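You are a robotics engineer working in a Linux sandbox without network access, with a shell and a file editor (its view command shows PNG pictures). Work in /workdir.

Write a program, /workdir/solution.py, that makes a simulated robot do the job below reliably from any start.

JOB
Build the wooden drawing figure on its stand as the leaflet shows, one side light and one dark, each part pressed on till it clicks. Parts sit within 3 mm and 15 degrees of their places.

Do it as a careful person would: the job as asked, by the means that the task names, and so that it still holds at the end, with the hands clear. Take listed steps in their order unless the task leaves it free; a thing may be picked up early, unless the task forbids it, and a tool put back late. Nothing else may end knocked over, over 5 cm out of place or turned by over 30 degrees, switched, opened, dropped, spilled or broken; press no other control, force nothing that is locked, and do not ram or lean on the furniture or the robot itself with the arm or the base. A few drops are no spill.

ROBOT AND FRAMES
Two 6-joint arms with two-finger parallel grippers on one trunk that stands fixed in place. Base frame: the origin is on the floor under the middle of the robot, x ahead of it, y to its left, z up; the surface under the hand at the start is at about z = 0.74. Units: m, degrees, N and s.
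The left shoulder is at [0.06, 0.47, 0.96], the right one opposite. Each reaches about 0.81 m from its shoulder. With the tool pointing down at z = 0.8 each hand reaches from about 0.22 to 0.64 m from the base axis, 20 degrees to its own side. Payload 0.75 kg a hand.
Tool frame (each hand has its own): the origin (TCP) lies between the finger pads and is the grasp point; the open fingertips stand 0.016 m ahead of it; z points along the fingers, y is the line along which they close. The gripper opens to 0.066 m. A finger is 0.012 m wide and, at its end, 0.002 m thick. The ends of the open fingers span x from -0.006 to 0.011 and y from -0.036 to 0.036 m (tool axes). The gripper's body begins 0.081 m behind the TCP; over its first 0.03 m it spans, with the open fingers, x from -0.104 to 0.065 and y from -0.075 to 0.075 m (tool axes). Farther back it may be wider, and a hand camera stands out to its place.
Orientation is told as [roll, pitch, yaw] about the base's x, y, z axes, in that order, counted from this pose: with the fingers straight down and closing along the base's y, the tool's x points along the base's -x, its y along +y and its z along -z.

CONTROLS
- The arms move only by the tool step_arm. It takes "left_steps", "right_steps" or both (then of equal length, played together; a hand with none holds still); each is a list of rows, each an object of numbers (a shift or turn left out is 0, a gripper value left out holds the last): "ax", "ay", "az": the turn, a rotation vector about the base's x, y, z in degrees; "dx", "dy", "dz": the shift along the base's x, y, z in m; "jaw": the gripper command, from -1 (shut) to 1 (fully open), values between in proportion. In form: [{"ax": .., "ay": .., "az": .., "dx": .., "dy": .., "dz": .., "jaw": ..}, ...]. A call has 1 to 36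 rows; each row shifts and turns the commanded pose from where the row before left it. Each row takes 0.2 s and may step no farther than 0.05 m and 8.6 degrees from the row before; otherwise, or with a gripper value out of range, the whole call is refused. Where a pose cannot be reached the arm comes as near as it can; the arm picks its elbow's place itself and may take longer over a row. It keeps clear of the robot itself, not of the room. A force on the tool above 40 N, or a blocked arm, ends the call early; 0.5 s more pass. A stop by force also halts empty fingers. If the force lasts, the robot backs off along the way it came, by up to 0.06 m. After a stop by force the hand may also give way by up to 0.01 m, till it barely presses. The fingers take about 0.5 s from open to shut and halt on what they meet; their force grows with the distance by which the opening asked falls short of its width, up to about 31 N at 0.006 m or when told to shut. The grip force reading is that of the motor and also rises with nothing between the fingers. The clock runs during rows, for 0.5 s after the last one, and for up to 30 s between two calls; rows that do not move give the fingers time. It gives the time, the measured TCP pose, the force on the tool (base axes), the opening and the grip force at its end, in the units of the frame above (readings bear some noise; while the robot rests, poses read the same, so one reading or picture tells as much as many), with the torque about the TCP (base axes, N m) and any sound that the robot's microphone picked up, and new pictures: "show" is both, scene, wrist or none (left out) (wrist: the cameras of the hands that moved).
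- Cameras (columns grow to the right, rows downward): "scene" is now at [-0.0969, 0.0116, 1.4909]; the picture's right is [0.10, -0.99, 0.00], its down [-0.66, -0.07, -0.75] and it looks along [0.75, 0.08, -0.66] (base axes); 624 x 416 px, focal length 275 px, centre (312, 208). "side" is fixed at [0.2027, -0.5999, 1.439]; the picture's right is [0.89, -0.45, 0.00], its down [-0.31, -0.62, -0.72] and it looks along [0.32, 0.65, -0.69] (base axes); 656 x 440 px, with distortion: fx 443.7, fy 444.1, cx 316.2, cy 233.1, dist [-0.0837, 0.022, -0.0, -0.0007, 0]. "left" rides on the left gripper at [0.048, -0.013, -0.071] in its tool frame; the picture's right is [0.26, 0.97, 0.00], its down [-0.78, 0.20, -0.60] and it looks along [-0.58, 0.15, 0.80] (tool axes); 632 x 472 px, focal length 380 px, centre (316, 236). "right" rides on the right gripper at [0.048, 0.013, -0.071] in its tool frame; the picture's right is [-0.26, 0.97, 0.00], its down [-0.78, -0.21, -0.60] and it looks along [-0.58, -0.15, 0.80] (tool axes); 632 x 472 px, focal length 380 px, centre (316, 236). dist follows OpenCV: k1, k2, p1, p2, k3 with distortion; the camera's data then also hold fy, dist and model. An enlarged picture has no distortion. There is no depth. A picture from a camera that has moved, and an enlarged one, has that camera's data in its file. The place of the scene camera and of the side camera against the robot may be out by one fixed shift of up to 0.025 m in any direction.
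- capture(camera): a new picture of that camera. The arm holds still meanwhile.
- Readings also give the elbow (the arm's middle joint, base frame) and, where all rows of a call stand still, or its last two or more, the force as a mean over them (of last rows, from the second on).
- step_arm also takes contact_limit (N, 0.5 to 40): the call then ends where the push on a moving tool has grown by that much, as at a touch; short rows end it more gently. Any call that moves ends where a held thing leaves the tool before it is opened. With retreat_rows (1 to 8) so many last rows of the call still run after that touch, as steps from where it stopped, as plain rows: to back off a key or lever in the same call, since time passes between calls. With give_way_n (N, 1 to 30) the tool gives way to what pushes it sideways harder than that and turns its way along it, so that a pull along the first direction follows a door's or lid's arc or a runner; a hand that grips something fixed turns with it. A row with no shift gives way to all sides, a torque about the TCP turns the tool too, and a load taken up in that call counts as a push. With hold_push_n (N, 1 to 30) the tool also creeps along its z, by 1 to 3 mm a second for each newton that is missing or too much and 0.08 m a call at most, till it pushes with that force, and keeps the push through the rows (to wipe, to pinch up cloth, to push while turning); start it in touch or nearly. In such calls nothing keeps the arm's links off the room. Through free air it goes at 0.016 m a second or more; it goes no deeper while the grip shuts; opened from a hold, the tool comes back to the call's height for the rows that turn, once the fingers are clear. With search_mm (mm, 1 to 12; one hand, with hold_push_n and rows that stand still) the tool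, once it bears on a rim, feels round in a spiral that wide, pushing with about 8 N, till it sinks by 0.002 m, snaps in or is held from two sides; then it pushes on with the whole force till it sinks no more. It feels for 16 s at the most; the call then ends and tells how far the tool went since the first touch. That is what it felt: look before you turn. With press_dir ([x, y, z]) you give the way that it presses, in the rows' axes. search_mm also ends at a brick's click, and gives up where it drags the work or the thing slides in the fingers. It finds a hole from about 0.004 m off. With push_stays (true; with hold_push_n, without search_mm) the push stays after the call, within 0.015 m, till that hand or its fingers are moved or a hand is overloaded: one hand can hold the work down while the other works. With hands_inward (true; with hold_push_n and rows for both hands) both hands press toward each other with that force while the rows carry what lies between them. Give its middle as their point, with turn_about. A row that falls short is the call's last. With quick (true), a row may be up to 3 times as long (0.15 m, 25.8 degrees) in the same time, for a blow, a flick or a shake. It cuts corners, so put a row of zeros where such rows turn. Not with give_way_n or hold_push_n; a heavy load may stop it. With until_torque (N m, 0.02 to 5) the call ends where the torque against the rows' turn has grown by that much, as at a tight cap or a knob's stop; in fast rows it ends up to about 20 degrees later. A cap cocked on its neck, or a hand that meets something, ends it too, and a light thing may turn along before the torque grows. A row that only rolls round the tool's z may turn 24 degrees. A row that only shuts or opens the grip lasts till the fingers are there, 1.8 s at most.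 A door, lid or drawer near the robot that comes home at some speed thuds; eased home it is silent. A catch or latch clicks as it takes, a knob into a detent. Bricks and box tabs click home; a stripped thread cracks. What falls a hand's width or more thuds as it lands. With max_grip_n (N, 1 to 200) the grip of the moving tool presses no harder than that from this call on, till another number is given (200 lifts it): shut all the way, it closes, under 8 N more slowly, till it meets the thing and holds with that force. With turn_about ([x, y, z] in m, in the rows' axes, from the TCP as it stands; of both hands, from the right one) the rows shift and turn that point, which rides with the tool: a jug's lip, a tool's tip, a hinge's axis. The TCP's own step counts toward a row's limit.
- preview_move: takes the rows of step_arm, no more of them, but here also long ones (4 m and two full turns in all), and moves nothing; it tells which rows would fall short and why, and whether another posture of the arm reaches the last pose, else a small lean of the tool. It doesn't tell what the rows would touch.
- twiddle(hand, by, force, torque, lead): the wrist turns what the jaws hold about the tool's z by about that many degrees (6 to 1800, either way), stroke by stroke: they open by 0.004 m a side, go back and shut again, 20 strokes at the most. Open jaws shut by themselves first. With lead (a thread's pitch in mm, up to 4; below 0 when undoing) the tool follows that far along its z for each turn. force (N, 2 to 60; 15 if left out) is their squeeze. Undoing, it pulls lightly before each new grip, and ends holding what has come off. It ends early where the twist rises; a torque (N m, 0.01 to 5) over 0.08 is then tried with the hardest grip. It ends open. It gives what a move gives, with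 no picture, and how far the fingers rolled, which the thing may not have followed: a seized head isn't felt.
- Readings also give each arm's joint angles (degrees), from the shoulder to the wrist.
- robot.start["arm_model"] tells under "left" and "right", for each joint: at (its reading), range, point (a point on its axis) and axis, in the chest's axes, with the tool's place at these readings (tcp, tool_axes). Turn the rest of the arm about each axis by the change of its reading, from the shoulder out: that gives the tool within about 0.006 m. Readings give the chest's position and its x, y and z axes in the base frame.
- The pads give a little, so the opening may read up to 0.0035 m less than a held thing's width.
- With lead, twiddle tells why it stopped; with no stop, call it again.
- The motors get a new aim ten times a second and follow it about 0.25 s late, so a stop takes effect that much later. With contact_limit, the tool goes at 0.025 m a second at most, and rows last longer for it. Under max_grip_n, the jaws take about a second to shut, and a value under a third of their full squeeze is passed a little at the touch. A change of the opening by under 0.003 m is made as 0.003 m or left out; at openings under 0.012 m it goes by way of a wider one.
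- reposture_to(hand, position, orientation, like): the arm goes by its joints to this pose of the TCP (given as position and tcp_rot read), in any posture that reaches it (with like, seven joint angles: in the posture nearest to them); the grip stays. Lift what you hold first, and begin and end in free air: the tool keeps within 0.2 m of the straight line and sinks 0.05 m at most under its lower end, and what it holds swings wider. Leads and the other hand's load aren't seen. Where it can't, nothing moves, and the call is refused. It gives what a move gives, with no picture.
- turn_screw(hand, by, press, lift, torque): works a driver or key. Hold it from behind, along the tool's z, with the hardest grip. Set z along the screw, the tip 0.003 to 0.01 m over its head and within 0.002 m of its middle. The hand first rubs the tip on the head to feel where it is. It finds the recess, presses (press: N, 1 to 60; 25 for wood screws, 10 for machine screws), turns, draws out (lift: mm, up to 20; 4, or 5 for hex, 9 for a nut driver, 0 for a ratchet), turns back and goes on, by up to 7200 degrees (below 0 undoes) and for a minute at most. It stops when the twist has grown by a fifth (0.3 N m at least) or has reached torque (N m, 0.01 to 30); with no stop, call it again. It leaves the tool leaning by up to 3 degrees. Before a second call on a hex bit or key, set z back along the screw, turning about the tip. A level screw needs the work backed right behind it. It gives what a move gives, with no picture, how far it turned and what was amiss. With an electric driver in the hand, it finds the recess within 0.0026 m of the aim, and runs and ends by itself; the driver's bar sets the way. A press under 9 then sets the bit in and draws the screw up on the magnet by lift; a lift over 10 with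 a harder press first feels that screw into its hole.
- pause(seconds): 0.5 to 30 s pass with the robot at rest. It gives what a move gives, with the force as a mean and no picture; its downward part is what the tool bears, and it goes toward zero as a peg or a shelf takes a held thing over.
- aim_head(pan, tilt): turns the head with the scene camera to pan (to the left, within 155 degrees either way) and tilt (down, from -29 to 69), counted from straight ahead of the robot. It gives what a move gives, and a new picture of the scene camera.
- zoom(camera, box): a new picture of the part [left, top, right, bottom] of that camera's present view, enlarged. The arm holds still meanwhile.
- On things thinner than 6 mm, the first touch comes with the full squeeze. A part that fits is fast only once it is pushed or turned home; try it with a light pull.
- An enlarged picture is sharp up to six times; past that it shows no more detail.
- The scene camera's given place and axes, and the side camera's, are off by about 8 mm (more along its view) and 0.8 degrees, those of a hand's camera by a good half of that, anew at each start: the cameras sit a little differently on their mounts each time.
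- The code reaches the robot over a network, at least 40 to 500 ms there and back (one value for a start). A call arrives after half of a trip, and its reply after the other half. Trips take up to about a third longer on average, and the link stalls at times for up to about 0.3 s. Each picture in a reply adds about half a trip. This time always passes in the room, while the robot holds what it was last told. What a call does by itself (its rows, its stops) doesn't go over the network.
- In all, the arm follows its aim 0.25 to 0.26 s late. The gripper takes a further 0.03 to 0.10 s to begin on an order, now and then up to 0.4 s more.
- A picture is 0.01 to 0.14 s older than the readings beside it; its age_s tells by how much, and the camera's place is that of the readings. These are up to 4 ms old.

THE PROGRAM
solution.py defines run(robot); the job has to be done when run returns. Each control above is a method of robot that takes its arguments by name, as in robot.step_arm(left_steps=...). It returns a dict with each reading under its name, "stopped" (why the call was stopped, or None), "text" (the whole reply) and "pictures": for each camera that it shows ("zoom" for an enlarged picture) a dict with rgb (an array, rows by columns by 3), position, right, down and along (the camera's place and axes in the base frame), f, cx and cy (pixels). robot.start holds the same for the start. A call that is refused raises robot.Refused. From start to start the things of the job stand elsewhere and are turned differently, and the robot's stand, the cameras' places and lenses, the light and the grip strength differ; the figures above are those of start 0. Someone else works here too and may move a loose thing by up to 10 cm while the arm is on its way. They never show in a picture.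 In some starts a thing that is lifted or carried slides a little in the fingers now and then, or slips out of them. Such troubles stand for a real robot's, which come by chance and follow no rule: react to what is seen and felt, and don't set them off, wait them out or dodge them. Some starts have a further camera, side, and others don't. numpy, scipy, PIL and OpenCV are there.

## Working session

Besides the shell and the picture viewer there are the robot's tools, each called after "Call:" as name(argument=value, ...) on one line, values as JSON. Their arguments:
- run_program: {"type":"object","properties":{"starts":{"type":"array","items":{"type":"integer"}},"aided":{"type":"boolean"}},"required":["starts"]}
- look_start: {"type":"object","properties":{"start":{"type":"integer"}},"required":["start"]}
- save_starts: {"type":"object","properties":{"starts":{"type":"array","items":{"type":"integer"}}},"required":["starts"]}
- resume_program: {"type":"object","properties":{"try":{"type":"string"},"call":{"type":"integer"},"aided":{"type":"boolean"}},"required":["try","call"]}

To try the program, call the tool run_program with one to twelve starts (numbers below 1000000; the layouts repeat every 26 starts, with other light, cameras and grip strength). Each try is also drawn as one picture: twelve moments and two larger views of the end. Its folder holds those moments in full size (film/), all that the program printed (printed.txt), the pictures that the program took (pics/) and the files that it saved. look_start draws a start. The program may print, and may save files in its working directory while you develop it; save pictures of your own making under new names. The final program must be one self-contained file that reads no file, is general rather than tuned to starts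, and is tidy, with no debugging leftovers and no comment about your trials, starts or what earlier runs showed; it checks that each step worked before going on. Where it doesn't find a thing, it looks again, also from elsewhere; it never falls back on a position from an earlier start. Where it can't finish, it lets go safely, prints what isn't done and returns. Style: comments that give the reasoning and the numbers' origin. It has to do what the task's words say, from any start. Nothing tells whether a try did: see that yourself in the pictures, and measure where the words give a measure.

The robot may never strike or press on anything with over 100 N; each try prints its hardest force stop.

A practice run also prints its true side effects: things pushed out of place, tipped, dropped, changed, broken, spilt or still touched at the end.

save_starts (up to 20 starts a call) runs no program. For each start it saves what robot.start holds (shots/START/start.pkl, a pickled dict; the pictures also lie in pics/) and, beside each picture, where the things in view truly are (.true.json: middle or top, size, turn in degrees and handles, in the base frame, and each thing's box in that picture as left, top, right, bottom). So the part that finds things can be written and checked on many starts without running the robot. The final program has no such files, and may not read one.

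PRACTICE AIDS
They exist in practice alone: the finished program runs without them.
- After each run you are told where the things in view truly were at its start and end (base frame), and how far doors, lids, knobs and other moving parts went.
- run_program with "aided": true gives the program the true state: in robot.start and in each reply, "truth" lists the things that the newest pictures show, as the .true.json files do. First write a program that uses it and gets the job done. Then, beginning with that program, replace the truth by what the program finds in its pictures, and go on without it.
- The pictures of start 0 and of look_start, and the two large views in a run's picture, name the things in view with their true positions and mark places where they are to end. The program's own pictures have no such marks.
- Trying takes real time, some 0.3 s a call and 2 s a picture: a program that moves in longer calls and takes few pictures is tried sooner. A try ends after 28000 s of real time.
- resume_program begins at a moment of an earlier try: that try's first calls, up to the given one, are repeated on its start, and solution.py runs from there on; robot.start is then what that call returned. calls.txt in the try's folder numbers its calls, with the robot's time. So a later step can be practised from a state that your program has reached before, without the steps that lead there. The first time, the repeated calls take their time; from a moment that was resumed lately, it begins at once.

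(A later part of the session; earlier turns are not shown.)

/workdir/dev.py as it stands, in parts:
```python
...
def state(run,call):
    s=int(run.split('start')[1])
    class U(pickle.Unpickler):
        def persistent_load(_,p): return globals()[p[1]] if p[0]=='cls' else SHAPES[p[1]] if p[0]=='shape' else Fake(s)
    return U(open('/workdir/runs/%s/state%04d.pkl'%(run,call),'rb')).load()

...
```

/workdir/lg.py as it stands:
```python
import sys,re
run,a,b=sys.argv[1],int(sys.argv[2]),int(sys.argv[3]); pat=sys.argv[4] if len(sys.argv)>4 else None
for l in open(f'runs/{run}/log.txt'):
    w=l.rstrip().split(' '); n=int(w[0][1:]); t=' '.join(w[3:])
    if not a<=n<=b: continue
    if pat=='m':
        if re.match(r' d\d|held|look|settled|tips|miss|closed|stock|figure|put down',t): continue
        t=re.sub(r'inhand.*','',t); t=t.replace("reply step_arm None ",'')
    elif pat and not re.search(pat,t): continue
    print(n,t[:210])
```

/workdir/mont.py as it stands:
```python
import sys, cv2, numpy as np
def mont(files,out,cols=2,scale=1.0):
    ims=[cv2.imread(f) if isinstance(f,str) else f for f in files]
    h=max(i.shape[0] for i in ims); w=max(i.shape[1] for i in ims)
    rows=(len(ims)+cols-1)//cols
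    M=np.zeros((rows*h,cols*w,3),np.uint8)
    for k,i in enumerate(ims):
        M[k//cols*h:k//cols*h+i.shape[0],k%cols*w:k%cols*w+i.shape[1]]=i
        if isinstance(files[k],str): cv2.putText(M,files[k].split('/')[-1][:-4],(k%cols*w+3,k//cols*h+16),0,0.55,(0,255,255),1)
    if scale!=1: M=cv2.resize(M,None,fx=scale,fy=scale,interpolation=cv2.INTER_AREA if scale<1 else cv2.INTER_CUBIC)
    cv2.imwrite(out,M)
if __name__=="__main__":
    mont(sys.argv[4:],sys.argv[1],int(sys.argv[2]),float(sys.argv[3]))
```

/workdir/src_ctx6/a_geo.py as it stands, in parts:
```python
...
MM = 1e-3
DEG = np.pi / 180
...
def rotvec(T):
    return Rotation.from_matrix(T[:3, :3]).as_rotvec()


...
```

Call:
run_program(starts=[35,30,37,28])

```text
start 35: the program ran to its end; ended at 1187 s after 721 calls; force stops 0; side effects: figure hips is still touched; figure hips does not stay where it was left; picture: runs/032_start35/film.png
truly, at the start (base frame, m): weighted figure stand middle [0.462, -0.03, 0.83], turned -90.0 degrees; light foot middle [0.285, 0.026, 0.749], turned 89.0 degrees; light shin middle [0.411, 0.124, 0.757], turned 6.0 degrees; light thigh middle [0.275, 0.228, 0.75], turned -178.0 degrees; dark foot middle [0.358, -0.121, 0.758], turned -168.0 degrees; dark shin middle [0.417, -0.161, 0.757], turned -87.0 degrees; dark thigh middle [0.501, -0.19, 0.759], turned -164.0 degrees; hips middle [0.473, 0.3, 0.755], turned 169.0 degrees; chest middle [0.459, -0.365, 0.755], turned -32.0 degrees; head middle [0.527, 0.19, 0.772], turned -90.0 degrees; light upper arm middle [0.555, -0.025, 0.757], turned -25.0 degrees; light forearm middle [0.478, 0.175, 0.755], turned 28.0 degrees; light hand middle [0.559, 0.232, 0.755], turned 118.0 degrees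; dark upper arm middle [0.366, -0.049, 0.757], turned 86.0 degrees; dark forearm middle [0.386, -0.232, 0.755], turned 3.0 degrees; dark hand middle [0.302, -0.053, 0.746], turned 36.0 degrees
truly, at the end (base frame, m): weighted figure stand middle [0.463, -0.03, 0.83], turned -90.0 degrees; light foot middle [0.452, -0.011, 0.781], turned -89.0 degrees; light shin middle [0.463, -0.011, 0.817], turned 75.0 degrees; light thigh middle [0.463, -0.011, 0.876], turned 64.0 degrees; dark foot middle [0.452, -0.049, 0.781], turned -90.0 degrees; dark shin middle [0.463, -0.049, 0.817], turned -117.0 degrees; dark thigh middle [0.463, -0.049, 0.876], turned -102.0 degrees; hips middle [0.464, -0.031, 0.937], turned -88.0 degrees; chest middle [0.459, -0.365, 0.755], turned -32.0 degrees; head middle [0.527, 0.19, 0.772], turned -90.0 degrees; light upper arm middle [0.359, -0.188, 0.757], turned -163.0 degrees; light forearm middle [0.479, 0.175, 0.755], turned 29.0 degrees; light hand middle [0.559, 0.232, 0.755], turned 118.0 degrees; dark upper arm middle [0.367, -0.049, 0.757], turned 86.0 degrees; dark forearm middle [0.386, -0.232, 0.755], turned 2.0 degrees; dark hand middle [0.302, -0.053, 0.746], turned 36.0 degrees
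Setback at the light thigh: the light thigh doesn't find its pin.
  at call 398
Setback at the hips: the left arm was stopped (stopped in row 2 (left hand): the held thing left the tool; the commanded pose is now the measured one).
  at call 522
Setback at the hips: the hips doesn't find its pin.
  at call 603
Setback at the hips: the left arm was stopped (stopped in row 6 (left hand): the held thing left the tool; the commanded pose is now the measured one).
  at call 635
Setback at the hips: the hips doesn't find its pin.
  at call 721
721 calls 2526 s

start 30: the program ran to its end; ended at 1605 s after 1195 calls; force stops 0; side effects: none; picture: runs/032_start30/film.png
truly, at the start (base frame, m): weighted figure stand middle [0.462, 0.07, 0.83], turned -90.0 degrees; light foot middle [0.348, 0.091, 0.758], turned -30.0 degrees; light shin middle [0.276, 0.313, 0.749], turned 112.0 degrees; light thigh middle [0.461, 0.21, 0.759], turned 131.0 degrees; dark foot middle [0.364, -0.023, 0.758], turned -10.0 degrees; dark shin middle [0.358, -0.073, 0.757], turned 19.0 degrees; dark thigh middle [0.324, -0.189, 0.759], turned 162.0 degrees; hips middle [0.562, 0.096, 0.764], turned 89.0 degrees; chest middle [0.442, -0.283, 0.755], turned 171.0 degrees; head middle [0.527, 0.29, 0.772], turned -90.0 degrees; light upper arm middle [0.587, 0.017, 0.748], turned -50.0 degrees; light forearm middle [0.412, 0.323, 0.755], turned -14.0 degrees; light hand middle [0.349, 0.346, 0.755], turned 24.0 degrees; dark upper arm middle [0.428, -0.046, 0.757], turned -46.0 degrees; dark forearm middle [0.467, -0.099, 0.755], turned -2.0 degrees; dark hand middle [0.61, 0.096, 0.746], turned 132.0 degrees
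truly, at the end (base frame, m): weighted figure stand middle [0.462, 0.069, 0.83], turned -88.0 degrees; light foot middle [0.451, 0.088, 0.781], turned -91.0 degrees; light shin middle [0.462, 0.088, 0.817], turned 94.0 degrees; light thigh middle [0.462, 0.088, 0.876], turned 110.0 degrees; dark foot middle [0.453, 0.05, 0.781], turned -87.0 degrees; dark shin middle [0.463, 0.05, 0.817], turned -69.0 degrees; dark thigh middle [0.463, 0.05, 0.876], turned -99.0 degrees; hips middle [0.462, 0.069, 0.924], turned 93.0 degrees; chest middle [0.462, 0.069, 0.972], turned -87.0 degrees; head middle [0.462, 0.069, 1.024], turned -72.0 degrees; light upper arm middle [0.46, 0.106, 1.024], turned 68.0 degrees; light forearm middle [0.46, 0.106, 1.066], turned 109.0 degrees; light hand middle [0.46, 0.106, 1.098], turned 88.0 degrees; dark upper arm middle [0.464, 0.032, 1.024], turned -125.0 degrees; dark forearm middle [0.464, 0.032, 1.066], turned -72.0 degrees; dark hand middle [0.464, 0.032, 1.098], turned 96.0 degrees
Setback at the dark foot: the dark foot doesn't find its pin.
  at call 172
Setback at the dark foot: the dark foot doesn't find its pin.
  at call 269
Setback at the light hand: the fingers closed to 8 mm on the light hand, not to 17.
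  at call 1016
Setback at the dark hand: the left arm was stopped (out of reach).
  at call 1115
The figure is built; every part was heard to click.
1195 calls 3136 s

start 37: the program ran to its end; ended at 347 s after 183 calls; force stops 0; side effects: none; picture: runs/032_start37/film.png
truly, at the start (base frame, m): weighted figure stand middle [0.33, 0.175, 0.826], turned 160.0 degrees; light foot middle [0.63, 0.046, 0.753], turned 2.0 degrees; light shin middle [0.381, 0.303, 0.757], turned -138.0 degrees; light thigh middle [0.516, 0.337, 0.759], turned 176.0 degrees; dark foot middle [0.394, 0.011, 0.758], turned 13.0 degrees; dark shin middle [0.461, -0.155, 0.757], turned 168.0 degrees; dark thigh middle [0.473, -0.229, 0.759], turned -73.0 degrees; hips middle [0.636, 0.132, 0.756], turned 33.0 degrees; chest middle [0.612, -0.041, 0.764], turned 76.0 degrees; head middle [0.577, 0.289, 0.772], turned -89.0 degrees; light upper arm middle [0.466, 0.171, 0.757], turned -117.0 degrees; light forearm middle [0.477, 0.386, 0.746], turned 84.0 degrees; light hand middle [0.653, 0.234, 0.746], turned 129.0 degrees; dark upper arm middle [0.388, -0.142, 0.757], turned 176.0 degrees; dark forearm middle [0.481, -0.078, 0.755], turned -139.0 degrees; dark hand middle [0.537, -0.196, 0.755], turned 148.0 degrees
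truly, at the end (base frame, m): weighted figure stand middle [0.45, 0.006, 0.83], turned -154.0 degrees; light foot middle [0.631, 0.046, 0.753], turned 2.0 degrees; light shin middle [0.381, 0.303, 0.757], turned -138.0 degrees; light thigh middle [0.516, 0.337, 0.759], turned 176.0 degrees; dark foot middle [0.458, 0.231, 0.758], turned 152.0 degrees; dark shin middle [0.461, -0.155, 0.757], turned 168.0 degrees; dark thigh middle [0.473, -0.229, 0.759], turned -73.0 degrees; hips middle [0.6, 0.142, 0.764], turned 85.0 degrees; chest middle [0.389, -0.289, 0.755], turned -157.0 degrees; head middle [0.577, 0.289, 0.772], turned -89.0 degrees; light upper arm middle [0.466, 0.171, 0.757], turned -117.0 degrees; light forearm middle [0.477, 0.386, 0.746], turned 84.0 degrees; light hand middle [0.653, 0.234, 0.746], turned 129.0 degrees; dark upper arm middle [0.389, -0.142, 0.757], turned 176.0 degrees; dark forearm middle [0.482, -0.077, 0.755], turned -145.0 degrees; dark hand middle [0.538, -0.196, 0.755], turned 148.0 degrees
Setback at the stand: the fingers closed to 21 mm on the chest, not to 47.
  at call 22
Setback at the stand: the fingers closed to 39 mm on the chest, not to 46.
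  at call 43
Setback at the stand: the fingers closed to 55 mm on the hips, not to 60.
  at call 92
Setback at the stand: the left arm was stopped (stopped in row 6 (left hand): the held thing left the tool; the commanded pose is now the measured one).
  at call 116
Setback at the stand: the left arm was stopped (stopped in row 6 (left hand): the held thing left the tool; the commanded pose is now the measured one).
  at call 183
183 calls 608 s

start 28: the program ran to its end; ended at 1491 s after 696 calls; force stops 0; side effects: none; picture: runs/032_start28/film.png
truly, at the start (base frame, m): weighted figure stand middle [0.629, -0.102, 0.828], turned 177.0 degrees; light foot middle [0.39, 0.456, 0.749], turned -170.0 degrees; light shin middle [0.446, 0.364, 0.757], turned -5.0 degrees; light thigh middle [0.507, 0.345, 0.759], turned -89.0 degrees; dark foot middle [0.482, -0.113, 0.758], turned 69.0 degrees; dark shin middle [0.401, -0.077, 0.757], turned 83.0 degrees; dark thigh middle [0.545, 0.057, 0.759], turned -28.0 degrees; hips middle [0.644, 0.125, 0.755], turned 175.0 degrees; chest middle [0.404, 0.115, 0.764], turned 106.0 degrees; head middle [0.577, 0.34, 0.772], turned -90.0 degrees; light upper arm middle [0.667, 0.221, 0.748], turned 22.0 degrees; light forearm middle [0.665, 0.354, 0.746], turned 176.0 degrees; light hand middle [0.62, 0.389, 0.753], turned -95.0 degrees; dark upper arm middle [0.498, 0.093, 0.757], turned -70.0 degrees; dark forearm middle [0.467, -0.027, 0.755], turned 53.0 degrees; dark hand middle [0.44, -0.237, 0.746], turned 123.0 degrees
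truly, at the end (base frame, m): weighted figure stand middle [0.422, 0.013, 0.83], turned 43.0 degrees; light foot middle [0.326, 0.196, 0.749], turned -175.0 degrees; light shin middle [0.447, 0.364, 0.757], turned -5.0 degrees; light thigh middle [0.507, 0.345, 0.759], turned -89.0 degrees; dark foot middle [0.332, -0.156, 0.749], turned -91.0 degrees; dark shin middle [0.401, -0.077, 0.757], turned 83.0 degrees; dark thigh middle [0.361, -0.241, 0.75], turned 40.0 degrees; hips middle [0.644, 0.125, 0.755], turned 175.0 degrees; chest middle [0.429, 0.224, 0.785], turned -120.0 degrees; head middle [0.577, 0.34, 0.772], turned -90.0 degrees; light upper arm middle [0.667, 0.221, 0.748], turned 22.0 degrees; light forearm middle [0.665, 0.354, 0.746], turned 176.0 degrees; light hand middle [0.621, 0.39, 0.752], turned -92.0 degrees; dark upper arm middle [0.498, 0.093, 0.757], turned -70.0 degrees; dark forearm middle [0.409, -0.311, 0.746], turned -9.0 degrees; dark hand middle [0.44, -0.237, 0.746], turned 123.0 degrees
Not done: light foot, dark foot, light shin, dark shin, light thigh, dark thigh, hips, chest, head, light upper arm, dark upper arm, light forearm, dark forearm, light hand, dark hand
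696 calls 2661 s
```

```bash
cd /workdir
python3 lg.py 032_start28 0 700 'STEP|SETBACK|put down|closed|reply' | cut -c1-170 | head -70
```

```text
9 STEP chest left 6.49 False False [7.0 2.0 0.0] [4.1 7.2 -5.6] [-2.8 -4.8 -8.3]
20 closed 43.00 46.85
27 put down 1 [-0.9 2.0 -1.8] [-5.2 7.3 3.7]
31 STEP dark thigh right 5.73 False False [0.0 0.0 0.0] [-2.9 5.1 -8.1] [4.0 -7.0 -5.9]
44 closed 20.40 20.38
51 put down 1 [-1.3 -1.6 3.3] [-11.8 -6.3 15.1]
55 STEP dark forearm right 3.25 False False [0.0 0.0 0.0] [0.0 -6.9 -7.2] [0.0 7.2 -6.9]
68 closed 11.30 10.67
75 put down 1 [-1.2 -0.2 2.4] [-9.8 -6.8 11.5]
79 STEP dark foot right 11.61 False False [-12.8 12.8 0.0] [3.8 6.6 -6.4] [-3.2 -5.6 -7.7]
82 STEP dark foot right 14.85 False False [0.0 0.0 0.0] [3.8 6.6 -6.4] [-3.2 -5.6 -7.7]
94 STEP dark foot right 18.78 False False [0.0 0.0 0.0] [3.8 6.6 -6.4] [-3.2 -5.6 -7.7]
106 STEP dark foot right 22.63 False False [0.0 0.0 0.0] [-3.4 -0.0 -9.4] [9.4 -0.0 -3.4]
118 closed 42.70 43.08
125 put down 1 [-0.8 -0.5 -0.3] [-7.7 -10.1 7.5]
129 STEP stand right 0.99 True False [-0.7 -9.6 0.0] [-1.8 6.7 -7.2] [-1.9 6.9 6.9]
139 closed 4.80 4.02
147 put down 1 [-0.1 0.9 6.7] [-7.1 -7.3 -2.1]
152 STEP light foot left 20.21 False False [0.0 0.0 0.0] [0.0 -3.4 -9.4] [-0.0 -9.4 3.4]
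165 closed 42.50 43.08
172 put down 1 [0.2 0.8 -2.5] [-8.0 3.0 2.7]
176 STEP light foot left 20.29 False False [0.0 0.0 0.0] [0.0 -3.4 -9.4] [-0.0 -9.4 3.4]
188 closed 42.70 43.08
195 put down 1 [-0.6 1.1 -1.5] [-7.5 4.1 3.0]
199 STEP chest left 6.49 False False [0.0 0.0 0.0] [-0.0 -0.0 -10.0] [-5.0 -8.7 0.0]
210 closed 31.00 30.15
217 put down 1 [-1.0 1.0 -0.7] [-8.3 6.8 4.9]
221 STEP light foot left 19.52 False False [0.0 0.0 0.0] [-1.7 -3.0 -9.4] [-4.7 -8.1 3.4]
233 closed 42.70 43.08
240 put down 1 [-1.3 0.4 -0.3] [-7.1 5.5 8.5]
244 STEP light foot left 19.54 False False [0.0 0.0 0.0] [1.3 2.2 -9.7] [4.8 8.4 2.6]
256 closed 42.50 42.79
263 put down 1 [-0.7 -0.5 0.3] [-6.0 5.0 8.7]
267 STEP light foot left 19.50 False False [0.0 0.0 0.0] [1.3 2.2 -9.7] [4.8 8.4 2.6]
277 closed 42.70 42.79
284 put down 1 [0.3 1.1 1.4] [-7.0 6.3 13.7]
288 STEP light foot left 19.53 False False [0.0 0.0 0.0] [1.3 2.2 -9.7] [4.8 8.4 2.6]
298 closed 42.50 42.79
305 put down 1 [-1.1 1.4 0.3] [-6.4 6.4 10.2]
309 STEP chest left 3.98 False False [0.0 0.0 0.0] [-5.2 -3.0 -8.0] [-6.9 -4.0 6.0]
319 closed 30.00 30.26
326 put down 1 [0.3 0.5 4.4] [-12.4 6.1 11.7]
330 STEP light foot left 19.49 False False [0.0 0.0 0.0] [-0.0 4.7 -8.8] [0.0 8.8 4.7]
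340 closed 42.70 43.20
347 put down 1 [-0.2 0.6 1.7] [-6.1 6.2 8.0]
351 STEP light foot left 19.49 False False [0.0 0.0 0.0] [-0.0 3.4 -9.4] [0.0 9.4 3.4]
363 closed 42.50 43.08
370 put down 1 [-0.3 0.1 1.5] [-6.4 7.4 10.6]
374 STEP light foot left 19.49 False False [0.0 0.0 0.0] [-0.0 4.7 -8.8] [0.0 8.8 4.7]
386 closed 42.70 43.20
393 put down 1 [2.2 0.5 1.5] [-5.2 7.8 10.2]
397 STEP light foot left 19.50 False False [0.0 0.0 0.0] [-0.0 3.4 -9.4] [0.0 9.4 3.4]
409 closed 42.70 43.08
416 put down 1 [-0.1 -0.1 1.1] [-7.1 7.8 10.3]
420 STEP light foot left 19.50 False False [0.0 0.0 0.0] [-0.0 3.4 -9.4] [0.0 9.4 3.4]
432 closed 42.70 43.08
439 put down 1 [-0.3 1.6 1.5] [-7.8 8.2 11.1]
443 STEP light foot left 19.56 False False [0.0 0.0 0.0] [-0.0 3.4 -9.4] [0.0 9.4 3.4]
455 closed 42.70 43.08
462 put down 1 [-0.2 0.7 1.3] [-7.1 7.0 10.7]
466 STEP light foot left 19.55 False False [0.0 0.0 0.0] [-0.0 3.4 -9.4] [0.0 9.4 3.4]
478 closed 42.70 43.08
485 put down 1 [-0.1 -0.4 1.6] [-7.3 8.4 12.9]
489 STEP light foot left 19.55 False False [0.0 0.0 0.0] [-0.0 3.4 -9.4] [0.0 9.4 3.4]
501 closed 42.70 43.08
508 put down 1 [-0.7 1.2 1.7] [-6.7 7.7 9.5]
512 STEP light foot left 19.55 False False [0.0 0.0 0.0] [-0.0 4.7 -8.8] [0.0 8.8 4.7]
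524 closed 42.70 43.20
531 put down 1 [-0.1 2.2 1.6] [-6.1 7.3 8.8]
535 STEP light foot left 19.50 False False [0.0 0.0 0.0] [-0.0 3.4 -9.4] [0.0 9.4 3.4]
```

View /workdir/runs/032_start30/film.png

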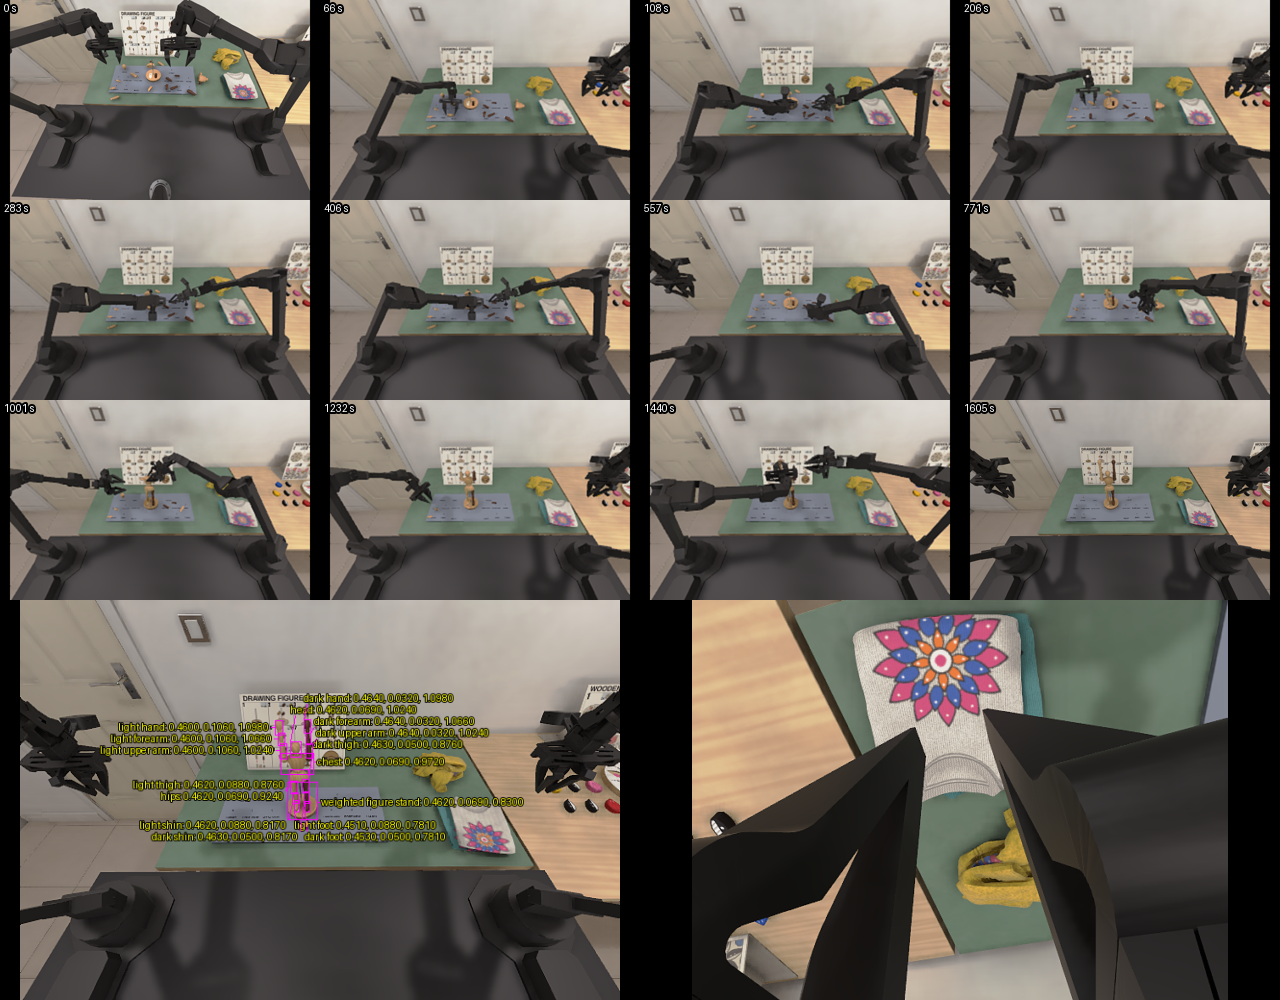

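```bash
cd /workdir; export OMP_NUM_THREADS=1 OPENBLAS_NUM_THREADS=1; python3 lg.py 032_start28 76 152 | cut -c1-200; cat > t9.py <<'E'
from dev import *
for k in (9,129,152,176,351):
    c=state('032_start28',k); s=c.things['stand']; print(k,c.built,s.T[:3,3]/MM,rotvec(s.T)/DEG,s.score,s.merit,c.chosen_site is not None and rotvec(c.chosen_site)/DEG)
E
python3 t9.py
```

```text
79 look right d023 liha:0.00 dath:0.82 dafa:0.86 [-1.5 1.2 -3.0] [-0.7 4.2 2.8]
79 STEP dark foot right 11.61 False False [-12.8 12.8 0.0] [3.8 6.6 -6.4] [-3.2 -5.6 -7.7]
82 look right d024 dash:0.77 dafo:0.54 bo:0.79 [-3.0 -3.5 -0.3] [1.8 -0.8 4.1]
82 stock doubtful ['dark foot'] dark foot:1.56 MISSING []
82 STEP dark foot right 14.85 False False [0.0 0.0 0.0] [3.8 6.6 -6.4] [-3.2 -5.6 -7.7]
84 look right d025 dash:0.80 dafo:0.70 bo:0.79 [-0.9 0.3 -2.1] [-0.4 -2.2 2.6]
87 look right d026 dash:0.67 dafo:0.64 [-0.9 -1.3 -2.1] [-0.7 -2.5 2.8]
89 look right d027 dafo:0.64 [-0.9 -1.6 -2.1] [-0.8 -2.4 2.9]
92 miss [-0.8 4.2 2.8] [0.6 0.7 -0.7] tips 3.38 [0.2 0.0 -1.1 1.5 -0.1 -0.7]
94 look right d028 dash:0.78 dafo:0.72 bo:0.79 [-0.3 -0.3 -1.7] [-0.1 -2.5 2.6]
94 STEP dark foot right 18.78 False False [0.0 0.0 0.0] [3.8 6.6 -6.4] [-3.2 -5.6 -7.7]
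96 look right d029 dash:0.77 dafo:0.74 bo:0.79 [-0.5 -0.4 -1.9] [-0.2 -2.6 2.5]
99 look right d030 dash:0.72 dafo:0.66 [-0.4 -1.6 -2.1] [-0.4 -3.1 2.8]
101 look right d031 dafo:0.69 [-0.8 -1.8 -1.5] [-0.8 -3.7 3.4]
104 miss [2.5 1.0 4.2] [0.2 0.9 -0.2] tips 4.89 [0.1 -1.1 0.7 1.3 -0.6 0.4]
106 look right d032 daha:0.77 dash:0.74 dafo:0.73 bo:0.79 [-0.1 -0.1 -1.7] [-0.3 -3.0 2.6]
106 STEP dark foot right 22.63 False False [0.0 0.0 0.0] [-3.4 -0.0 -9.4] [9.4 -0.0 -3.4]
108 look right d033 daha:0.77 st:0.61 dafo:0.79 [-5.3 1.2 2.0] [-2.6 2.5 1.9]
111 look right d034 st:0.61 dafo:0.76 [-4.4 1.3 -0.2] [-2.8 2.7 1.9]
113 look right d035 st:0.62 dafo:0.64 [-4.3 1.3 -0.8] [-2.9 2.6 2.0]
116 miss [0.4 0.8 1.4] [-0.3 -0.1 0.1] tips 1.76 [0.5 0.3 -0.1 -0.2 0.9 1.5]
118 closed 42.70 43.08
120 held d036 dafo:0.78 [0.5 0.1 0.3] [2.0 -3.7 -0.5] 42.70 1
122 look right d037  [2.4 -1.1 0.6] [0.9 -0.7 3.0]
124 look right d038  [2.4 -1.1 0.6] [0.9 -0.7 3.0]
125 put down 1 [-0.8 -0.5 -0.3] [-7.7 -10.1 7.5]
129 look right d039 dafo:0.83 [3.5 0.3 1.9] [1.8 -1.1 2.9]
129 STEP stand right 0.99 True False [-0.7 -9.6 0.0] [-1.8 6.7 -7.2] [-1.9 6.9 6.9]
131 look right d040 hi:0.95 liupar:0.79 st:0.66 bo:0.87 [2.7 -2.0 0.2] [1.8 -0.4 4.1]
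134 look right d041 hi:0.94 st:0.62 [2.7 -1.6 -0.2] [1.8 -0.3 4.1]
136 look right d042 hi:0.95 st:0.58 [2.9 -1.9 -0.5] [1.9 -0.2 4.2]
137 miss [-1.6 1.3 -1.2] [0.1 0.3 0.1] tips 135.71 [-0.2 1.1 -2.8 1.9 2.1 -0.7]
139 closed 4.80 4.02
141 held d043 st:0.77 [1.1 0.7 2.0] [-1.9 6.6 -1.7] 4.60 1
144 look right d044 daupar:0.92 bo:0.83 [2.4 0.2 6.0] [-3.2 2.3 2.0]
146 look right d045 daupar:0.89 bo:0.81 [2.7 0.4 5.3] [-3.4 2.2 2.0]
147 put down 1 [-0.1 0.9 6.7] [-7.1 -7.3 -2.1]
152 look right d046 daupar:0.84 dash:0.86 st:0.66 bo:0.78 [2.4 2.6 6.8] [-2.9 1.8 1.8]
152 STEP light foot left 20.21 False False [0.0 0.0 0.0] [0.0 -3.4 -9.4] [-0.0 -9.4 3.4]
9 [] [ 625.05 -102.08  747.91] [ 12.82   0.28 177.22] 0.8086263798140274 1.6246871317615987 False
129 [] [620.99 -97.83 749.22] [ 14.67  -0.37 173.62] 0.6167807334174187 1.6246871317615987 [  0.   0. -90.]
152 ['stand'] [424.45  14.82 749.  ] [  0.    -0.   -89.31] 0.662652803185201 1.6246871317615987 [  0.    -0.   -89.31]
176 ['stand'] [424.45  14.82 749.  ] [  0.    -0.   -89.31] 0.662652803185201 1.6246871317615987 [  0.    -0.   -89.31]
351 ['stand'] [424.45  14.82 749.  ] [  0.    -0.   -89.31] 0.0 1.6246871317615987 [  0.    -0.   -89.31]
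```

```bash
cd /workdir; R=runs/032_start28; python3 mont.py v/a.png 3 0.7 $R/d040.jpg $R/d042.jpg $R/d043.jpg $R/d044.jpg $R/d045.jpg $R/d046.jpg; grep -n -A16 "^#14[0-9] " $R/raw.txt | grep -E "^[0-9]+.(#|right_finger|right_moment|heard)" | cut -c1-150
```

```text
2178:#140 step_arm {'right_steps': ('8 rows', [-0.0007, 0.0036, 0.0921], None)} 
2191-right_moment: [0.08, -0.16, -0.02]
2192-right_finger_gap: 0.0046
2200:#141 capture {'camera': 'right'} 
2202:#142 step_arm {'right_steps': ('36 rows', [-0.1727, 0.0847, 0.003], None)} 
2215-right_moment: [-0.41, -0.08, 0.05]
2216-right_finger_gap: 0.0048
2224:#143 step_arm {'right_steps': ('12 rows', [-0.0362, 0.0208, -0.0469], None)} 
2237-right_moment: [-0.32, 0.03, 0.02]
2238-right_finger_gap: 0.0046
2246:#144 capture {'camera': 'right'} 
2248:#145 step_arm {'right_steps': ('4 rows', [0.0004, 0.0018, -0.0282], None)} 
2261-right_moment: [-0.17, -0.03, -0.06]
2262-right_finger_gap: 0.0046
2270:#146 capture {'camera': 'right'} 
2272:#147 step_arm {'right_steps': ('3 rows', [0.0015, -0.0035, -0.0168], None)} 
2285-right_moment: [-0.18, -0.21, -0.03]
2286-right_finger_gap: 0.0048
2294:#148 step_arm {'right_steps': ('3 rows', [-0.0015, -0.0035, -0.0162], None)} 
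2307-right_moment: [0.05, -0.33, 0.08]
2308-right_finger_gap: 0.0048
2316:#149 step_arm {'right_steps': ('1 rows', [0, 0, 0], -0.5818181818181818)} 
2331-right_moment: [0.03, -0.07, 0.01]
2332-right_finger_gap: 0.0139
```

View /workdir/v/a.png

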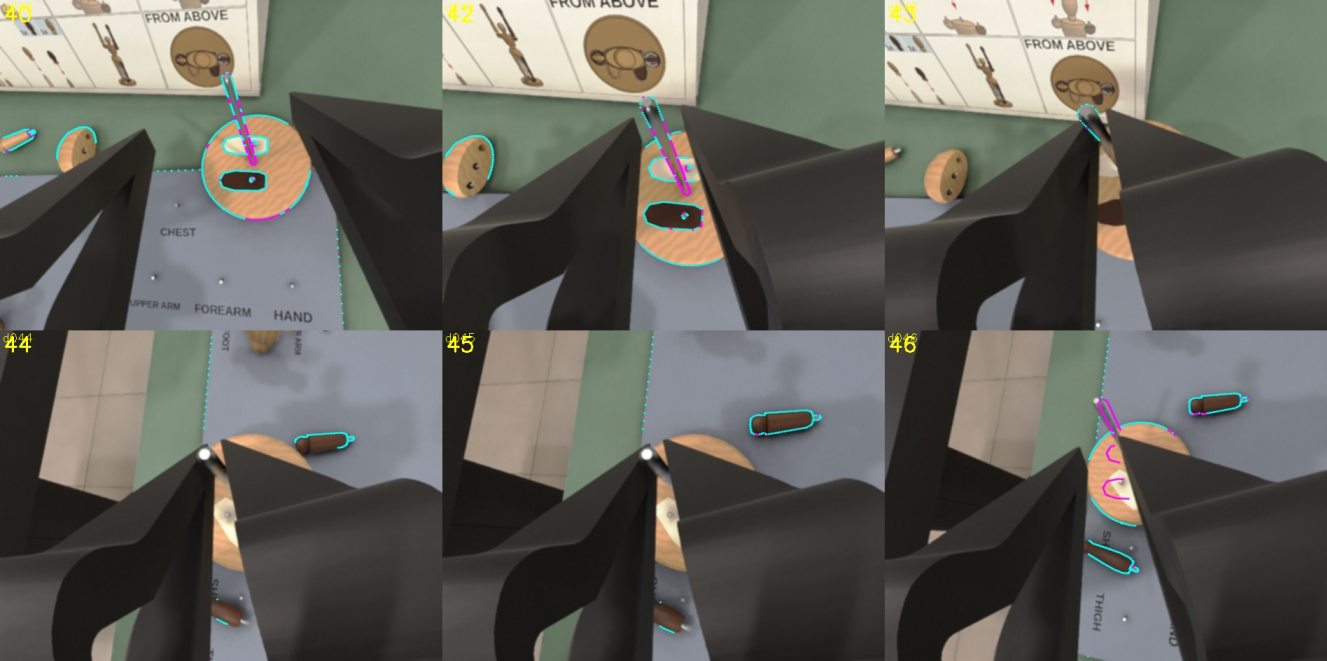

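```bash
cd /workdir; R=runs/032_start28;  grep -A20 -E "^#(139|140|142|143|145|148) " $R/raw.txt | grep -E "^(#|right_joint|right_position|right_tcp|right_grasp|time)" | cut -c1-150; python3 lg.py 032_start37 0 190 'STEP|SETBACK|put down|closed|reply|held|miss|stock' | cut -c1-190
```

```text
#139 step_arm {'right_steps': ('2 rows', [0, 0, 0], None), 'max_grip_n': 200} 
time_s: 276.0
right_position: [0.6346, -0.0999, 0.8905]
right_tcp_rot: [6.0, 44.3, -162.6]
right_grasp_force: 33.1
right_joint angles: [38.6, 49.9, 0.0, 54.7, -33.1, 39.8, -137.4]
#140 step_arm {'right_steps': ('8 rows', [-0.0007, 0.0036, 0.0921], None)} 
time_s: 278.4
right_position: [0.6351, -0.1007, 0.9426]
right_tcp_rot: [6.0, 44.8, -162.7]
right_grasp_force: 32.9
right_joint angles: [38.6, 46.8, 0.0, 50.5, -29.6, 45.6, -142.4]
#142 step_arm {'right_steps': ('36 rows', [-0.1727, 0.0847, 0.003], None)} 
time_s: 287.1
right_position: [0.47, -0.0178, 0.9588]
right_tcp_rot: [30.9, 17.6, -21.3]
right_grasp_force: 32.7
right_joint angles: [38.7, 40.8, 0.0, 54.3, 31.5, 67.4, 57.0]
#143 step_arm {'right_steps': ('12 rows', [-0.0362, 0.0208, -0.0469], None)} 
time_s: 290.2
right_position: [0.4321, 0.0028, 0.9391]
right_tcp_rot: [0.5, 46.5, -72.2]
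right_grasp_force: 32.9
right_joint angles: [38.9, 40.8, 0.0, 63.0, 48.2, 64.8, 94.1]
#145 step_arm {'right_steps': ('4 rows', [0.0004, 0.0018, -0.0282], None)} 
time_s: 292.7
right_position: [0.4298, 0.0022, 0.904]
right_tcp_rot: [-2.1, 45.5, -72.2]
right_grasp_force: 33.0
right_joint angles: [38.9, 44.6, 0.0, 62.4, 48.3, 65.3, 92.0]
#148 step_arm {'right_steps': ('3 rows', [-0.0015, -0.0035, -0.0162], None)} 
time_s: 296.0
right_position: [0.4259, 0.0058, 0.8928]
right_tcp_rot: [-3.9, 45.8, -73.2]
right_grasp_force: 32.9
right_joint angles: [39.2, 46.0, 0.0, 62.3, 49.2, 65.3, 91.7]
9 stock doubtful [] head:1.80 chest:1.79 dark shin:1.77 light shin:1.76 light thigh:1.76 light hand:1.74 hips:1.71 light upper arm:1.71 dark upper arm:1.71 dark thigh:1.71 dark forearm:1.69 
9 stock doubtful [] MISSING ['light foot']
9 stock doubtful [] MISSING ['light foot']
11 stock doubtful [] light foot:1.41 MISSING []
11 STEP chest right 27.71 False False [10.2 -1.1 12.0] [-3.8 6.6 -6.4] [3.2 -5.6 -7.7]
20 miss [-0.5 -0.1 -1.9] [-0.1 0.1 -0.0] tips 1.99 [0.1 -0.2 -0.3 0.2 0.0 0.1]
22 closed 21.00 47.09
22 SETBACK the fingers closed to 21 mm on the chest, not to 47
33 stock doubtful ['chest', 'light foot'] chest:1.74 light foot:1.29 MISSING []
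33 STEP chest right 29.39 False False [0.3 -21.4 11.9] [-3.5 6.0 -7.2] [3.6 -6.2 -6.9]
41 miss [-1.0 -0.3 -0.8] [0.2 -0.0 0.3] tips 4.77 [-0.1 0.3 -1.7 1.7 0.6 -1.7]
43 closed 39.00 46.38
43 SETBACK the fingers closed to 39 mm on the chest, not to 46
54 stock doubtful ['chest', 'light foot'] chest:1.76 light foot:1.28 MISSING []
54 STEP chest right 33.39 False False [0.2 -11.5 12.0] [-3.5 6.0 -7.2] [3.6 -6.2 -6.9]
62 miss [-0.8 -0.5 0.4] [0.0 0.0 0.2] tips 1.38 [-0.1 1.4 -3.0 2.1 1.3 -2.5]
64 closed 41.50 46.38
66 held d013 ch:0.45 [-2.1 -0.1 0.4] [7.6 -9.2 -0.3] 25.00 9
71 put down 0.70 [6.3 -1.7 12.4] [-6.3 -5.1 28.8]
75 stock doubtful ['head', 'light shin', 'light thigh', 'light hand', 'hips', 'light upper arm', 'dark upper arm', 'light forearm', 'stand', 'chest'] MISSING ['stand', 'light shin', 'light t
82 stock doubtful ['light foot'] head:1.79 light shin:1.76 light thigh:1.75 light hand:1.73 dark upper arm:1.72 light upper arm:1.71 chest:1.71 light forearm:1.62 stand:1.53 light foot:1.01 
82 STEP hips left 3.90 False False [-4.6 -21.6 0.0] [0.0 5.9 -8.1] [-0.0 -8.1 -5.9]
90 miss [-0.0 0.7 -1.1] [0.2 0.1 -0.1] tips -0.49 [0.2 -0.3 0.1 -0.1 -0.4 0.5]
92 closed 54.80 59.96
92 SETBACK the fingers closed to 55 mm on the hips, not to 60
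103 stock doubtful ['light foot'] light foot:1.29 MISSING []
103 STEP hips left 7.82 False False [-4.4 -24.3 0.0] [-2.9 -5.1 -8.1] [4.0 7.0 -5.9]
111 miss [-0.6 0.8 -1.5] [0.1 0.1 -0.2] tips -0.91 [0.1 0.1 -1.1 -0.3 0.4 0.6]
113 closed 55.00 59.96
115 held d023 hi:0.79 [0.5 -1.0 0.8] [8.8 3.6 -9.2] 55.00 1
116 reply step_arm stopped in row 6 (left hand): the held thing left the tool; the commanded pose is now the measured one ['heard: thud', 'stopped in row 6 (left hand): the held thing left t
116 SETBACK the left arm was stopped (stopped in row 6 (left hand): the held thing left the tool; the commanded pose is now the measured one)
126 stock doubtful ['light foot'] hips:1.83 light foot:1.27 MISSING []
126 STEP dark foot left 21.68 False False [0.0 0.0 0.0] [0.9 1.5 -9.8] [-4.9 -8.5 -1.7]
136 miss [1.8 -0.9 2.0] [-0.2 -0.3 0.0] tips 2.53 [0.6 -0.5 1.9 0.1 -1.5 0.7]
138 closed 42.50 42.88
140 held d027 dafo:0.80 [0.5 0.7 -0.8] [3.5 1.9 0.6] 42.50 1
145 put down 1 [-1.1 0.6 -0.9] [-9.8 5.8 3.6]
149 STEP stand left 0.11 True False [0.0 0.0 0.0] [5.0 -0.0 -8.7] [8.7 -0.0 5.0]
157 miss [-1.9 0.2 -1.1] [-0.3 0.1 -0.3] tips 137.28 [0.4 -0.6 1.1 0.2 -1.1 0.1]
159 closed 4.70 4.33
161 held d034 st:0.82 [2.5 0.3 -0.4] [-0.4 0.9 0.4] 4.30 1
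167 put down 1 [2.8 -1.7 11.2] [-6.6 13.0 0.1]
172 stock doubtful ['stand'] stand:1.49 MISSING []
172 STEP stand left 0.11 False False [0.0 0.0 0.0] [-1.6 -5.8 -8.0] [2.1 7.7 -6.0]
180 miss [0.7 -0.4 0.6] [-0.1 -0.0 -0.1] tips 130.13 [-0.6 -1.0 1.1 0.8 -0.1 -0.9]
182 closed 5.00 4.12
183 reply step_arm stopped in row 6 (left hand): the held thing left the tool; the commanded pose is now the measured one ['stopped in row 6 (left hand): the held thing left the tool; the co
183 SETBACK the left arm was stopped (stopped in row 6 (left hand): the held thing left the tool; the commanded pose is now the measured one)
```

```bash
cd /workdir && wc -l src/*.py e10.py && cat e10.py && cat build.sh
```

```text
    95 src/a_geo.py
   158 src/b_shapes.py
   282 src/c_vision.py
   249 src/d_arm.py
   280 src/e_survey.py
   445 src/f_plan.py
   289 src/g_cell.py
   104 src/h_job.py
   408 src/i_work.py
    56 src/z_debug.py
    26 e10.py
  2392 total
RESUME = None
STOP = None
_advance, _run = Worker.advance, run
class _Quit(Exception): pass
def _adv(c):
    dump(c)
    if STOP and STOP(c): raise _Quit
    _advance(c)
Worker.advance = _adv
_log = log; _SET = [0]
def log(*w):
    _log(*w)
    if w and isinstance(w[0], str) and w[0] == 'SETBACK':
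        _SET[0] += 1; print('  at call', _CALLS[0])
        if _SET[0] > 4: raise _Quit
def run(robot):
    import traceback
    spy = Spy(robot)
    try:
        if RESUME:
            c = restore('/workdir/runs/%s/state%04d.pkl' % RESUME, spy); _CALLS[0] = RESUME[1]
            c.build(); print(c.to_do, c.unlatched())
        else: _run(spy)
    except _Quit: pass
    except Exception: print(traceback.format_exc()[-700:])
    print(_CALLS[0], 'calls', int(time.time() - _T0), 's')
#!/bin/sh
# build.sh [extra.py]: development build with the debug hooks
cd /workdir; cat src/[a-z]_*.py $1 > solution.py; python3 -c "import ast;ast.parse(open('solution.py').read())"
```

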